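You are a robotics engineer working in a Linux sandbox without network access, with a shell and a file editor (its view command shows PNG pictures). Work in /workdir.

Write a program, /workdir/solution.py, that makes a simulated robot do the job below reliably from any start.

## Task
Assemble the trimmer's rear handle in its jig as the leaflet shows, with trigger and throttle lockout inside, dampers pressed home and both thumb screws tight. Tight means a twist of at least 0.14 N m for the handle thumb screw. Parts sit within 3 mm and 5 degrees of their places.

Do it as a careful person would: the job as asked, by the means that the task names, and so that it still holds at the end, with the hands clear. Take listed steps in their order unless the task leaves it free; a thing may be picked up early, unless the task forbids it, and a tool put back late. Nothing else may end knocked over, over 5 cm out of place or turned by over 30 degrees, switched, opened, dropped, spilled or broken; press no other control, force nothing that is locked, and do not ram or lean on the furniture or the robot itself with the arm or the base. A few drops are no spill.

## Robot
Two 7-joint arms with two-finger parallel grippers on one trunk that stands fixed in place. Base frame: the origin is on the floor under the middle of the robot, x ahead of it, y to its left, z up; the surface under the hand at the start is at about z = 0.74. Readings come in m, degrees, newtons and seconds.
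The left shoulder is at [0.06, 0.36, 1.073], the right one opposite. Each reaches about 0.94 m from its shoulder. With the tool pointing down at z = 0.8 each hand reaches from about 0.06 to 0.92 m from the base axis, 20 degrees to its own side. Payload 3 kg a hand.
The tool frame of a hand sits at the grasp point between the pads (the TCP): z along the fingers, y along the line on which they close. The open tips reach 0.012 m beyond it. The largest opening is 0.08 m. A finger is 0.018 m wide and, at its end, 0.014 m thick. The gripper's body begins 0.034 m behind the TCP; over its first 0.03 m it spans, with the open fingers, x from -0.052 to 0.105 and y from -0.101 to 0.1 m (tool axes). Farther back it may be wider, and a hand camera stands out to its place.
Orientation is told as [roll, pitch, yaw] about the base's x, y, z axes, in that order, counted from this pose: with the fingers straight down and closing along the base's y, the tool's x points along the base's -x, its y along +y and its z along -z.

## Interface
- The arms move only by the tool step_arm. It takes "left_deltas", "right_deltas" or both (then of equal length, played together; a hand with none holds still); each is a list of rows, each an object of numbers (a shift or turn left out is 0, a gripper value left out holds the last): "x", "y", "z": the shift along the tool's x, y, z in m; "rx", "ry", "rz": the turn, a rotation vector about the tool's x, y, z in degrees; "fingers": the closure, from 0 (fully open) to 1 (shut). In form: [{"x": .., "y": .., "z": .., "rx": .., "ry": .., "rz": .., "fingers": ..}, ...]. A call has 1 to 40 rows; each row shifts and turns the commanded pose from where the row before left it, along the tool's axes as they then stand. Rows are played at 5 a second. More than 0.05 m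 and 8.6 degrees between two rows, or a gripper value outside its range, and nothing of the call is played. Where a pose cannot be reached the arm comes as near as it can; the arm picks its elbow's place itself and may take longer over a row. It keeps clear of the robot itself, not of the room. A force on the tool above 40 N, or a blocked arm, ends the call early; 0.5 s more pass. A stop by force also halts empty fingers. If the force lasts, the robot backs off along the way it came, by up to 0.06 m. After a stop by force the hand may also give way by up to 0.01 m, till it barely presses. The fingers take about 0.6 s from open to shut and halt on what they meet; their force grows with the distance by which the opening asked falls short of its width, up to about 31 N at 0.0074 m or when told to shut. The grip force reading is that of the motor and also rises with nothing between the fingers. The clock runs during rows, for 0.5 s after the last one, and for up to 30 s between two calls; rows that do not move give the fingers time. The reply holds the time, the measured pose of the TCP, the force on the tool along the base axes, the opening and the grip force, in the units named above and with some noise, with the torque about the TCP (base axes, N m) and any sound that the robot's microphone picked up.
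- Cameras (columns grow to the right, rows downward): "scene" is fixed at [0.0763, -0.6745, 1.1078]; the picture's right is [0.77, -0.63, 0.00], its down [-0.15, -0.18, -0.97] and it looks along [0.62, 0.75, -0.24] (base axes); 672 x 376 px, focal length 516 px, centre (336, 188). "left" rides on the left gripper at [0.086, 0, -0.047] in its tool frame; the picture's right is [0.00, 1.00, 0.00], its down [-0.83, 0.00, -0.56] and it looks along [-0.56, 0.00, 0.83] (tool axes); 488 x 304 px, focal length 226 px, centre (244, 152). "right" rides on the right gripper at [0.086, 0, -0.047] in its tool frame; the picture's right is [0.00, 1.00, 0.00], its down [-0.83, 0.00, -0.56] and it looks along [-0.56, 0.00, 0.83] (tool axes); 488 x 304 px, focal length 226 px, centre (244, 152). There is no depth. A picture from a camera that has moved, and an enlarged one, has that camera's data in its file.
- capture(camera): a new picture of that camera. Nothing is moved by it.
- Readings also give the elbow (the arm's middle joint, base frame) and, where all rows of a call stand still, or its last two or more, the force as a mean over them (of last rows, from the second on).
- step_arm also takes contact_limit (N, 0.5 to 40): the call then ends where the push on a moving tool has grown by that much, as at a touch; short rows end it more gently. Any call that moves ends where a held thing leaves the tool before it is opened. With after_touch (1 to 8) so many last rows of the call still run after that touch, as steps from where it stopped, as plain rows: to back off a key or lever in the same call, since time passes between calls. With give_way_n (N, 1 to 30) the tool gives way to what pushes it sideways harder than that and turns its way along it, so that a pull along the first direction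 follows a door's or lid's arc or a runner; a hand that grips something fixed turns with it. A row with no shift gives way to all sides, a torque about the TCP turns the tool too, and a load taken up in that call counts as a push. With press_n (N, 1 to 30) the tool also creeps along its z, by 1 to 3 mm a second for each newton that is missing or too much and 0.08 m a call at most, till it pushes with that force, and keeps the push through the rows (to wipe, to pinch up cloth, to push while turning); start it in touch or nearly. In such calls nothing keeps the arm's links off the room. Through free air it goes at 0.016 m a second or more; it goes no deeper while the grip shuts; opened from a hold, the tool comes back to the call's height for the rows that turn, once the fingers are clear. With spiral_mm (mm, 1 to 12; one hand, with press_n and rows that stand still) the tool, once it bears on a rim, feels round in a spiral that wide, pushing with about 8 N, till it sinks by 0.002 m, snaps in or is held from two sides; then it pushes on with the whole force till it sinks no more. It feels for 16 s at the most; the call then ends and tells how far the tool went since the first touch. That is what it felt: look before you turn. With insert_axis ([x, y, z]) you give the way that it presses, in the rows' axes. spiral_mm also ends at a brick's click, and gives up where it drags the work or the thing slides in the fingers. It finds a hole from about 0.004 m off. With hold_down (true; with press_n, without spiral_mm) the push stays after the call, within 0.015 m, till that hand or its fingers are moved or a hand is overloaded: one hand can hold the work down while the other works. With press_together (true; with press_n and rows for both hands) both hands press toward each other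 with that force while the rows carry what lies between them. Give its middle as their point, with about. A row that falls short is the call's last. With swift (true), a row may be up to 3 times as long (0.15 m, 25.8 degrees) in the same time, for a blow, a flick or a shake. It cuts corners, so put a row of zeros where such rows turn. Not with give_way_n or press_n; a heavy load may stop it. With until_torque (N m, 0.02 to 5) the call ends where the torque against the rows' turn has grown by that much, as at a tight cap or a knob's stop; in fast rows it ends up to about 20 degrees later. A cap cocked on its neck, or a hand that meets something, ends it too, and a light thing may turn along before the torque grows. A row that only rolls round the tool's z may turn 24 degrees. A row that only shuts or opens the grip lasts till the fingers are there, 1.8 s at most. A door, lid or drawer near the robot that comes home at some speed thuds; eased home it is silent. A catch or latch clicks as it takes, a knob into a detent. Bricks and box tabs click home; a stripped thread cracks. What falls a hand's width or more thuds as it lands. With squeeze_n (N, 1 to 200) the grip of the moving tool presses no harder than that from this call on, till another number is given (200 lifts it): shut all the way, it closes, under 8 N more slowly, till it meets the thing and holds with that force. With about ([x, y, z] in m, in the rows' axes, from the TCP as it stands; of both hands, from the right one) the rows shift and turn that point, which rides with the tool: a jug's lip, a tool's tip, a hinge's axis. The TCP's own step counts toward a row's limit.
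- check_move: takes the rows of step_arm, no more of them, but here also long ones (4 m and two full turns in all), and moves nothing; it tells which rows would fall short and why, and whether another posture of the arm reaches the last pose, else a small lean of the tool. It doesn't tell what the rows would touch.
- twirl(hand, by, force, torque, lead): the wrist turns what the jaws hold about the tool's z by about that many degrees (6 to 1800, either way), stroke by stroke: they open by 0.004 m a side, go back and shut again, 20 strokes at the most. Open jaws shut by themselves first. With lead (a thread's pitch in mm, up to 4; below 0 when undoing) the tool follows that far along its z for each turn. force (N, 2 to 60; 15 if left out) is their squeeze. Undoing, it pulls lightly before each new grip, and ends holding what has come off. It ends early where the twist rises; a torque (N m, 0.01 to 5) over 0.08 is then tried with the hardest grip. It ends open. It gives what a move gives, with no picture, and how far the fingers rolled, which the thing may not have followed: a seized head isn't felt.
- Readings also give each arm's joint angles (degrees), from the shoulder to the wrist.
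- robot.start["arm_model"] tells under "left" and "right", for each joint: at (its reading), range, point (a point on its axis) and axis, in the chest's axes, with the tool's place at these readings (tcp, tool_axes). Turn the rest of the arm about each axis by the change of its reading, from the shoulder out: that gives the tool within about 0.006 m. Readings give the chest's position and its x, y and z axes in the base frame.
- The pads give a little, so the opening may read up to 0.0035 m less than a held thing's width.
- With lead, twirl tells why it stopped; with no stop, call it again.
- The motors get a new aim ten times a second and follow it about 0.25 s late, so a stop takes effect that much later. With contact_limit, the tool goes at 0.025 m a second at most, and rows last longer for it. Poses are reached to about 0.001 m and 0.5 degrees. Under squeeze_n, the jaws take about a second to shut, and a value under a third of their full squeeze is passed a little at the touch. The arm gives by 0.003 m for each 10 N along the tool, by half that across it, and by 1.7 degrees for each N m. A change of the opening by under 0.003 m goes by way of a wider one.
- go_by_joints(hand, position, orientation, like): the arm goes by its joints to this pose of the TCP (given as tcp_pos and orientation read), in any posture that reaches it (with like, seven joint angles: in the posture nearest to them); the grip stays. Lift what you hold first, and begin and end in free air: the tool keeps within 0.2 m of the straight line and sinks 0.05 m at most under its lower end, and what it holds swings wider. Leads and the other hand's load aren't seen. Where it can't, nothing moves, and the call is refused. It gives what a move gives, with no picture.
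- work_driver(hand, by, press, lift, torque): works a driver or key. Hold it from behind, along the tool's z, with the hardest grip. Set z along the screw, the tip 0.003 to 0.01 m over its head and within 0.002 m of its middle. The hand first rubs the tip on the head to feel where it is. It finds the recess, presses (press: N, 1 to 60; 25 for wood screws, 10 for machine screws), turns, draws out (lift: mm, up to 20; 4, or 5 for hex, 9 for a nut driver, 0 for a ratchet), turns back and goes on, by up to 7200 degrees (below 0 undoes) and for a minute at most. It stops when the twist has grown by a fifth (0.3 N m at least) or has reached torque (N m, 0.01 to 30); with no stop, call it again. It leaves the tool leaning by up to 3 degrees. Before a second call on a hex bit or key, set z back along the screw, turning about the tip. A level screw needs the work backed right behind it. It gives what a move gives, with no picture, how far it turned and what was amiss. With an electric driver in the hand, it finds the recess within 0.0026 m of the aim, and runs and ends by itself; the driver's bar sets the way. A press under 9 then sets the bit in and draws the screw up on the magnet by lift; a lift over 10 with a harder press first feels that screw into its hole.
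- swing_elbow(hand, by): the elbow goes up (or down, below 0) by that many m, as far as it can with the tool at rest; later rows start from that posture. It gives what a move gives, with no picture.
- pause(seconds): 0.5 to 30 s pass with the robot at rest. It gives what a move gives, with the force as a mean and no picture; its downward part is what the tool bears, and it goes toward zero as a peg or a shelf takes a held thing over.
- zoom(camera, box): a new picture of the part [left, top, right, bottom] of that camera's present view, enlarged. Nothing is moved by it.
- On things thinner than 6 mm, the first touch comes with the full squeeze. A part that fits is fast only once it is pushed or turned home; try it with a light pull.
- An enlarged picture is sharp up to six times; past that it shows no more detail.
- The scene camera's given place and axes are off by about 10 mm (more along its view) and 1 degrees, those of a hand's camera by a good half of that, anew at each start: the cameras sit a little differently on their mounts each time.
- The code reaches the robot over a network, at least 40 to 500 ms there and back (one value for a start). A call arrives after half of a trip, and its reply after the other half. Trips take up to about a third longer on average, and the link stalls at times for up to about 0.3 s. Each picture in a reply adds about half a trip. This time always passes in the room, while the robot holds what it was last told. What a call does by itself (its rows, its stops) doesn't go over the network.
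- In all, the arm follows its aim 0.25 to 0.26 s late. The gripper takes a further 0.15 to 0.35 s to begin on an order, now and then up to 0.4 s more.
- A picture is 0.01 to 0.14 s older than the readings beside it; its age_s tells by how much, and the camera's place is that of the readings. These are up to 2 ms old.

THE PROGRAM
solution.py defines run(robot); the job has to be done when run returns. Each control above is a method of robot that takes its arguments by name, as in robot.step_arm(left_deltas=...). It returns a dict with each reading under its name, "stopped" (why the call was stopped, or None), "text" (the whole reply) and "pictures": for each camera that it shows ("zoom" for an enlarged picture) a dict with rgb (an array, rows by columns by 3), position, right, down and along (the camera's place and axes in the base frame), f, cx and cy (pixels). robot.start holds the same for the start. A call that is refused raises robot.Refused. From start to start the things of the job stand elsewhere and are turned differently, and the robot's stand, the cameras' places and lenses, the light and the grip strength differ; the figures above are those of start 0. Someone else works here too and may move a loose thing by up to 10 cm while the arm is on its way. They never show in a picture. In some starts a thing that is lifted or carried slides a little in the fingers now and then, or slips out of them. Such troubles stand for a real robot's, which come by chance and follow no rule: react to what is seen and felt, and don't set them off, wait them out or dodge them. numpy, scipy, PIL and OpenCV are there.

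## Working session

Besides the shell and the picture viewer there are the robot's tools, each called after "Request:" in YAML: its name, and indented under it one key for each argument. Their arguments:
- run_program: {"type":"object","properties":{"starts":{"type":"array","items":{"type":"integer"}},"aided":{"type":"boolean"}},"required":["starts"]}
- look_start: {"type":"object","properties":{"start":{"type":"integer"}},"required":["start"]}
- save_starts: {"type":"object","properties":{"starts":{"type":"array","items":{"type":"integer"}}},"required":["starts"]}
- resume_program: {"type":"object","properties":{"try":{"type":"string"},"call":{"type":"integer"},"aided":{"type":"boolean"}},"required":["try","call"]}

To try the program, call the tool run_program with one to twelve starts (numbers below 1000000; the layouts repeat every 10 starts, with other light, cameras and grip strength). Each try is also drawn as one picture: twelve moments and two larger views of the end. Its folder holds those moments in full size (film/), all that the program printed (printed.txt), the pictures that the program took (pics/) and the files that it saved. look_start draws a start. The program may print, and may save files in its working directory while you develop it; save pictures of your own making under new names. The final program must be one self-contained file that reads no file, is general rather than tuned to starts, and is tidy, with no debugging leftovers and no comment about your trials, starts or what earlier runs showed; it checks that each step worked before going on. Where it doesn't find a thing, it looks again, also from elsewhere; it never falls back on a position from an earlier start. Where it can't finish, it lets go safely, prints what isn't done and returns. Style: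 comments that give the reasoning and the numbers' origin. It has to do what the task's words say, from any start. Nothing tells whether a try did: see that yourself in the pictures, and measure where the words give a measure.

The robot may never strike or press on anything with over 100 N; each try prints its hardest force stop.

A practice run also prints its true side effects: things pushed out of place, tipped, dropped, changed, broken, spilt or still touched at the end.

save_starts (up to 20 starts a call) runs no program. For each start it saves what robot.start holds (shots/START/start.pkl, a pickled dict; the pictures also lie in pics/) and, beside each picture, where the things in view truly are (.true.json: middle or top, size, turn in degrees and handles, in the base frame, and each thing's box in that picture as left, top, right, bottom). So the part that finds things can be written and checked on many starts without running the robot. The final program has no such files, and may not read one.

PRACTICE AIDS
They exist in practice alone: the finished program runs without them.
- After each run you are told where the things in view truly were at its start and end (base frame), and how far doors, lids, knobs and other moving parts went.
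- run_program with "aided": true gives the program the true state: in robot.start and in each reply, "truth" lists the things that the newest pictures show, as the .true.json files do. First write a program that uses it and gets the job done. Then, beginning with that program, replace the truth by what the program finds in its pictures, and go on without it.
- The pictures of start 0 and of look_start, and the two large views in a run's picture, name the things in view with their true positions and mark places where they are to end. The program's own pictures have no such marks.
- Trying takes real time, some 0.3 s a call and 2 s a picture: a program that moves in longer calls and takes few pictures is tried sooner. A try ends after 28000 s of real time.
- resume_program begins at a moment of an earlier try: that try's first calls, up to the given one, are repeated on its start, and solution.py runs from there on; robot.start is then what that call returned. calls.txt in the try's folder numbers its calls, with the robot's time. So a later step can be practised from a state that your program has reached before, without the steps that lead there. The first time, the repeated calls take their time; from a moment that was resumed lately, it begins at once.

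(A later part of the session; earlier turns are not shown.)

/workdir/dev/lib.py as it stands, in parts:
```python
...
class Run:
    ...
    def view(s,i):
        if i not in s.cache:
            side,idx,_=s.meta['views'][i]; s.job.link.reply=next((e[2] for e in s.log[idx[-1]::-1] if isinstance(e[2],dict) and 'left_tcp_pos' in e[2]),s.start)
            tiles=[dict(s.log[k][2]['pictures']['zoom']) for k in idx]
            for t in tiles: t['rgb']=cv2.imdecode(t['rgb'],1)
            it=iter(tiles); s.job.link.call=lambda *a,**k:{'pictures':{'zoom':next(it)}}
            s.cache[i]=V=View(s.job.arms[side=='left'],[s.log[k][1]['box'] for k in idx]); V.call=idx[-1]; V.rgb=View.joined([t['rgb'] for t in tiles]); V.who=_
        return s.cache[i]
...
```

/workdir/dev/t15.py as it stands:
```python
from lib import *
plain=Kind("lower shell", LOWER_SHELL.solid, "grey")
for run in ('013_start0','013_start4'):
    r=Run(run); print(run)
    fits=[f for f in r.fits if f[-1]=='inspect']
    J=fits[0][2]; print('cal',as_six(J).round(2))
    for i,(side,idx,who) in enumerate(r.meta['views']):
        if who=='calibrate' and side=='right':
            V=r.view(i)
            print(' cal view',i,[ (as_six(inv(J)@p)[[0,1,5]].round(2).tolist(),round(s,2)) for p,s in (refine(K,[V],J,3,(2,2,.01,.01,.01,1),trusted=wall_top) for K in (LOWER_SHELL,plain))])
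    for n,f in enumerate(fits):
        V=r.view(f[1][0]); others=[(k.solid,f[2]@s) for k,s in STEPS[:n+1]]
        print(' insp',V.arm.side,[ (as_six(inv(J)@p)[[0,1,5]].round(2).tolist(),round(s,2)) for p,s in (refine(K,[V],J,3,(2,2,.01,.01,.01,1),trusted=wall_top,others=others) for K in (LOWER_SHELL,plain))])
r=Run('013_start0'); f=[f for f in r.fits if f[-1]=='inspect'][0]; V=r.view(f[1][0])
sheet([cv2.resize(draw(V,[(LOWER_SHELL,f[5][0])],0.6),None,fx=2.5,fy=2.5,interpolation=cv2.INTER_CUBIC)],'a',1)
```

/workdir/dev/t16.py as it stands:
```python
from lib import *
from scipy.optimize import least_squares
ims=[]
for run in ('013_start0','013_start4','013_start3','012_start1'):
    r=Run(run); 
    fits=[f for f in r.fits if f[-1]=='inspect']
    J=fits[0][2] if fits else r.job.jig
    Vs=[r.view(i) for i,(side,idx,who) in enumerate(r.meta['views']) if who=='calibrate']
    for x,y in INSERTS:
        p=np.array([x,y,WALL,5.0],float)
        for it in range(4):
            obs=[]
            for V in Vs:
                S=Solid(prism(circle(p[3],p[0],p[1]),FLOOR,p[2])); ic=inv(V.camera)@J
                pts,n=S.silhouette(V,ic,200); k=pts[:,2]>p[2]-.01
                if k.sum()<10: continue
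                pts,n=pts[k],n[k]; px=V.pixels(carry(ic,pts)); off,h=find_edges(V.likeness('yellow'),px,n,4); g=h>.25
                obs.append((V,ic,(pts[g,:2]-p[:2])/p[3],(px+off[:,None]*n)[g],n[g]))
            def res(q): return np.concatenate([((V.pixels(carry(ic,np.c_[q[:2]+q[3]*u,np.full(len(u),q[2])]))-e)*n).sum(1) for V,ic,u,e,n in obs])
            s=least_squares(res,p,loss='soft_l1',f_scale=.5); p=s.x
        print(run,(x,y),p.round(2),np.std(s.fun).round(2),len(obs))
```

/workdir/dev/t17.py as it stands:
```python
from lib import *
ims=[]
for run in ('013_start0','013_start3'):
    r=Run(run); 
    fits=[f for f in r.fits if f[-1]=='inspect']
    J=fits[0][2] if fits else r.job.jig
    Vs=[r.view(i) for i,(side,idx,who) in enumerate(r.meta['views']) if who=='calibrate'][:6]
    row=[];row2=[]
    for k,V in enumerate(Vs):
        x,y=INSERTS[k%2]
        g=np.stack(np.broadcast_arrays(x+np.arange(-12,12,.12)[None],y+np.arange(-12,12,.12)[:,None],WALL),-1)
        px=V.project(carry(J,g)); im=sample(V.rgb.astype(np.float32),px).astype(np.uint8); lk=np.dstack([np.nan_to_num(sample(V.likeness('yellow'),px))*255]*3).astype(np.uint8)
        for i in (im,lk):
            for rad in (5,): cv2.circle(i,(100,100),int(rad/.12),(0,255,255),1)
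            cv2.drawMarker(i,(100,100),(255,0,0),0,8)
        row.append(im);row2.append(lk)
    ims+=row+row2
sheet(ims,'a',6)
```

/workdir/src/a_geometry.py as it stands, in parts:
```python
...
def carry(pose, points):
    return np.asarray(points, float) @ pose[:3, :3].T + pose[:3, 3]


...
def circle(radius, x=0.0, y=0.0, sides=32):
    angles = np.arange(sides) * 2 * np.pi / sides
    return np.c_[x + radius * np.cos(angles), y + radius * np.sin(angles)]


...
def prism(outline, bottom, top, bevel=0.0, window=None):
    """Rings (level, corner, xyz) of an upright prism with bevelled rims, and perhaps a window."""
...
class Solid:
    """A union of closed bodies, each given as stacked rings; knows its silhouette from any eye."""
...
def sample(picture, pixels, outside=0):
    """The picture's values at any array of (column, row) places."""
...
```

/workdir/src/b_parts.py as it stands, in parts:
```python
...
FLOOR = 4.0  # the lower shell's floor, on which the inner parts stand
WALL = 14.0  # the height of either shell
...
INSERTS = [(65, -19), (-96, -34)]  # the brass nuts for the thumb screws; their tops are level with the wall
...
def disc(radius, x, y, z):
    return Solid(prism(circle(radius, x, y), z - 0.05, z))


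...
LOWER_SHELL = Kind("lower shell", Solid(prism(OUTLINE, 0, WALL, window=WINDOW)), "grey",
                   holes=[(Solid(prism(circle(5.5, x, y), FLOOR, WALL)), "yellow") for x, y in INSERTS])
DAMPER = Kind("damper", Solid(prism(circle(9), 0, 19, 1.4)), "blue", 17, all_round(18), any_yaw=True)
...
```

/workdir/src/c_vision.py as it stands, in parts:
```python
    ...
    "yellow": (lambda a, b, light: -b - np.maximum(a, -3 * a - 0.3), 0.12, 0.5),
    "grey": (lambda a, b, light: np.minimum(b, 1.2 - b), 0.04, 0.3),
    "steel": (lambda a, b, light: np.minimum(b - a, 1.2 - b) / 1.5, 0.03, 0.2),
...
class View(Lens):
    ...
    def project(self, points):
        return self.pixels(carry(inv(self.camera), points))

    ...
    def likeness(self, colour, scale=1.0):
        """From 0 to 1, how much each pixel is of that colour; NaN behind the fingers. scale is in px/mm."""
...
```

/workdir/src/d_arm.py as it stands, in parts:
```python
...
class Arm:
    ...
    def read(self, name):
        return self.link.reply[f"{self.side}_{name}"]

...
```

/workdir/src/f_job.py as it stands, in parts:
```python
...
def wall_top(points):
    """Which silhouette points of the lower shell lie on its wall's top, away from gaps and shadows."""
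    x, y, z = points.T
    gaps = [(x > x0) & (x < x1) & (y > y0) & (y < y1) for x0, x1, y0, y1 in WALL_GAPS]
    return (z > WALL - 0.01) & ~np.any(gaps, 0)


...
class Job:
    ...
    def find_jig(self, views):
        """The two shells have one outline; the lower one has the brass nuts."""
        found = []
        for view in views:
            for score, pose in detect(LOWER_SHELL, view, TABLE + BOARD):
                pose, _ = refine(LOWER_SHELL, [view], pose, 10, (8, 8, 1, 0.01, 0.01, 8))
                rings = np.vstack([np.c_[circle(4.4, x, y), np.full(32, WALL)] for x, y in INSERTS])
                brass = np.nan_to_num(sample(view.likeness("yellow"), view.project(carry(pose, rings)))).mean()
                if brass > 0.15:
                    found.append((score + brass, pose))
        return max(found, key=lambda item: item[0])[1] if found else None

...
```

View /workdir/pics/a.png

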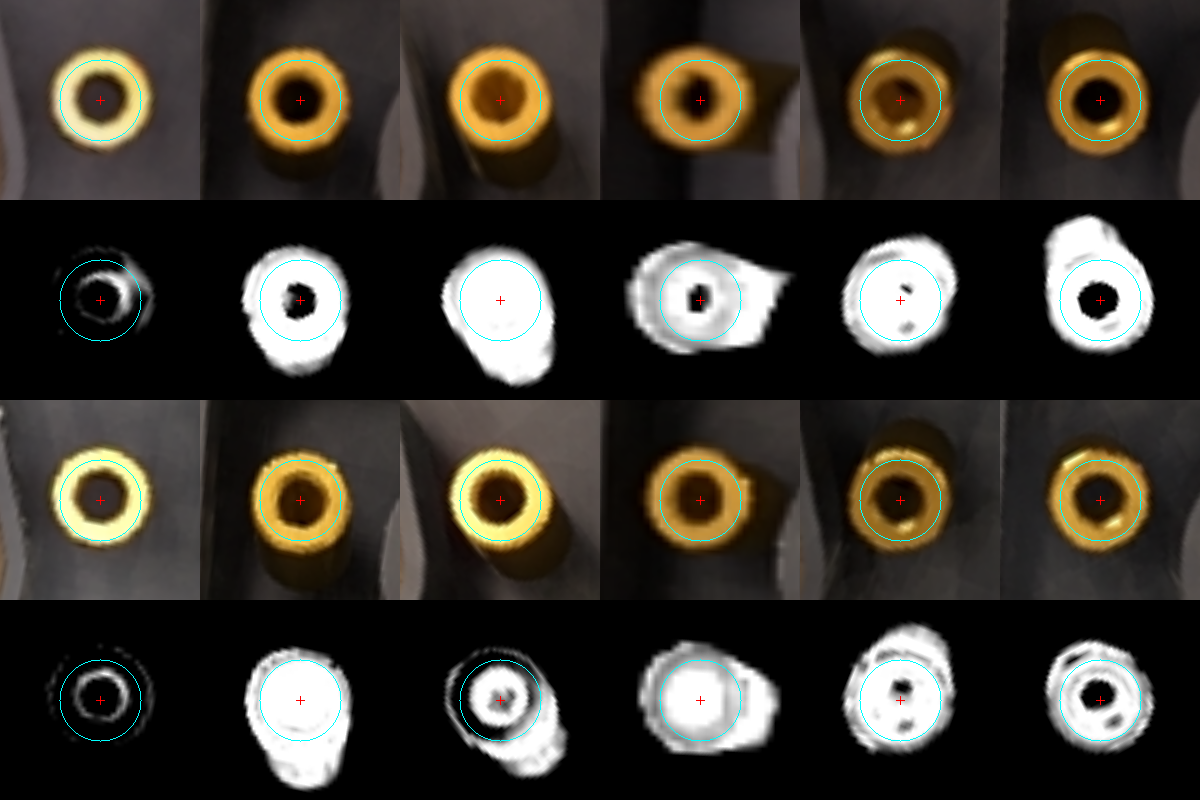

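```bash
cd /workdir; python3 - <<'E'
import re
p='src/b_parts.py'; s=open(p).read()
s=s.replace('''holes=[(Solid(prism(circle(5.5, x, y), FLOOR, WALL)), "yellow") for x, y in INSERTS])''','''holes=[(disc(6, x, y, WALL), "brass") for x, y in INSERTS])''')
open(p,'w').write(s)
p='src/c_vision.py'; s=open(p).read()
s=s.replace('''    "grey": (lambda''','''    "brass": (lambda a, b, light: np.exp(light) * (0.35 - b), 0.15, 0.5),
    "grey": (lambda''',1)
open(p,'w').write(s)
p='src/f_job.py'; s=open(p).read()
s=s.replace('''sample(view.likeness("yellow"), view.project(carry(pose, rings)))''','''sample(view.likeness("brass"), view.project(carry(pose, rings)))''').replace("if brass > 0.15:","if brass > 0.4:")
s=s.replace("return (z > WALL - 0.01) & ~np.any(gaps, 0)","return (z > WALL - 0.1) & ~np.any(gaps, 0)")
open(p,'w').write(s)
E
cd dev; sed -i 's/likeness(.yellow.)/likeness("brass")/g' t16.py t17.py; sed -i 's/prism(circle(p\[3\],p\[0\],p\[1\]),FLOOR,p\[2\])/prism(circle(p[3],p[0],p[1]),p[2]-.001,p[2])/; s/WALL,5.0/WALL,6.0/' t16.py; python3 t16.py; sed -i 's/^plain=.*/plain=Kind("lower shell", LOWER_SHELL.solid, "grey"); nuts=Kind("n",LOWER_SHELL.solid,"grey"); nuts.looks=LOWER_SHELL.looks[1:]/; s/(LOWER_SHELL,plain)/(LOWER_SHELL,plain,nuts)/g; s/round(s,2)/round(float(s),2)/g' t15.py; python3 t15.py
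```

```text
013_start0 (65, -19) [ 64.9  -19.05  13.88   6.36] 0.71 9
013_start0 (-96, -34) [-96.26 -33.95  13.95   6.45] 0.64 8
013_start4 (65, -19) [ 65.03 -19.1   14.03   6.24] 0.55 9
013_start4 (-96, -34) [-96.15 -34.04  14.13   6.23] 0.4 8
013_start3 (65, -19) [ 64.97 -19.34  13.73   6.34] 0.72 9
013_start3 (-96, -34) [-96.3  -34.1   13.85   6.44] 0.72 8
012_start1 (65, -19) [ 64.98 -19.14  14.09   6.49] 0.63 9
012_start1 (-96, -34) [-96.13 -34.    13.75   6.51] 1.02 9
013_start0
cal [768.93  -4.58 752.2    0.     0.   -90.  ]
 cal view 3 [([0.31, -0.0, -0.2], 0.91), ([0.05, 0.01, 0.01], 0.82), ([0.35, -0.22, -0.12], 1.0)]
 cal view 4 [([-0.13, 0.27, -0.01], 0.88), ([0.03, 0.39, 0.03], 0.85), ([-0.13, -0.06, -0.07], 0.9)]
 cal view 5 [([-0.09, 0.41, -0.24], 0.92), ([-0.12, 0.24, -0.2], 0.88), ([-0.07, -0.04, -0.02], 1.0)]
 cal view 6 [([0.45, -0.0, 0.04], 0.79), ([0.61, 0.01, -0.05], 0.78), ([-0.31, -0.19, 0.03], 1.0)]
 cal view 7 [([-0.19, -0.17, 0.07], 0.85), ([-0.22, 0.02, -0.03], 0.81), ([-0.2, -0.08, 0.04], 0.92)]
 cal view 8 [([-0.2, -0.25, 0.04], 0.95), ([0.05, -0.26, -0.07], 0.9), ([-0.13, -0.08, -0.04], 1.0)]
 insp right [([1.19, 0.14, 0.59], 0.87), ([1.18, 0.19, 0.62], 0.74), ([1.07, -0.02, 0.58], 1.0)]
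 insp right [([1.0, 0.02, 0.57], 0.87), ([0.92, 0.05, 0.64], 0.76), ([0.82, -0.13, 0.57], 1.0)]
 insp right [([1.01, 0.2, 0.59], 0.87), ([0.94, 0.22, 0.66], 0.74), ([0.84, 0.04, 0.59], 1.0)]
 insp right [([1.07, 1.0, -0.14], 0.86), ([0.96, 1.05, -0.07], 0.72), ([0.89, 0.86, -0.14], 1.0)]
 insp right [([1.13, 0.72, -0.16], 0.87), ([1.03, 0.76, -0.14], 0.74), ([1.03, 0.56, -0.19], 1.0)]
 insp right [([0.88, 0.44, -0.41], 0.86), ([0.81, 0.48, -0.4], 0.72), ([0.79, 0.26, -0.43], 1.0)]
 insp left [([0.49, 0.22, -0.04], 0.74), ([-0.26, -0.08, -0.04], 0.72), ([0.09, -0.02, -0.13], 1.0)]
013_start4
cal [769.   -53.95 752.29  -0.     0.   -90.01]
 cal view 3 [([0.19, -0.17, -0.03], 0.89), ([0.11, -0.14, 0.01], 0.79), ([0.2, -0.26, -0.05], 1.0)]
 cal view 4 [([-0.02, 0.32, 0.08], 0.94), ([0.1, 0.44, 0.09], 0.89), ([0.04, -0.03, 0.02], 1.0)]
 cal view 5 [([0.1, 0.56, -0.31], 0.91), ([-0.19, 0.44, -0.06], 0.85), ([-0.06, 0.05, 0.01], 1.0)]
 cal view 6 [([-0.28, -0.05, 0.12], 0.93), ([0.05, -0.02, 0.02], 0.86), ([-0.38, -0.25, 0.04], 1.0)]
 cal view 7 [([0.09, -0.15, -0.01], 0.94), ([0.18, -0.18, -0.17], 0.83), ([0.03, -0.04, -0.0], 1.0)]
 cal view 8 [([-0.08, -0.38, -0.11], 0.95), ([0.08, -0.39, -0.06], 0.86), ([-0.11, -0.14, -0.06], 1.0)]
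 insp right [([1.46, 0.16, 0.61], 0.88), ([1.29, 0.13, 0.65], 0.76), ([1.4, 0.05, 0.59], 1.0)]
 insp right [([1.16, -0.1, 0.7], 0.87), ([1.01, -0.14, 0.72], 0.74), ([1.1, -0.2, 0.69], 1.0)]
 insp right [([0.92, 0.1, 0.71], 0.87), ([0.75, 0.03, 0.72], 0.75), ([0.82, 0.0, 0.71], 1.0)]
 insp right [([0.97, -0.45, 0.46], 0.89), ([0.83, -0.43, 0.55], 0.78), ([0.92, -0.55, 0.44], 1.0)]
 insp right [([1.05, -0.36, -0.13], 0.86), ([0.85, -0.36, -0.04], 0.72), ([0.98, -0.46, -0.14], 1.0)]
 insp right [([0.65, 0.21, 0.23], 0.89), ([0.55, 0.19, 0.3], 0.76), ([0.57, 0.11, 0.21], 1.0)]
 insp left [([-0.37, -0.32, 0.6], 0.88), ([-0.48, -0.42, 0.56], 0.78), ([-0.17, -0.46, 0.5], 1.0)]
```

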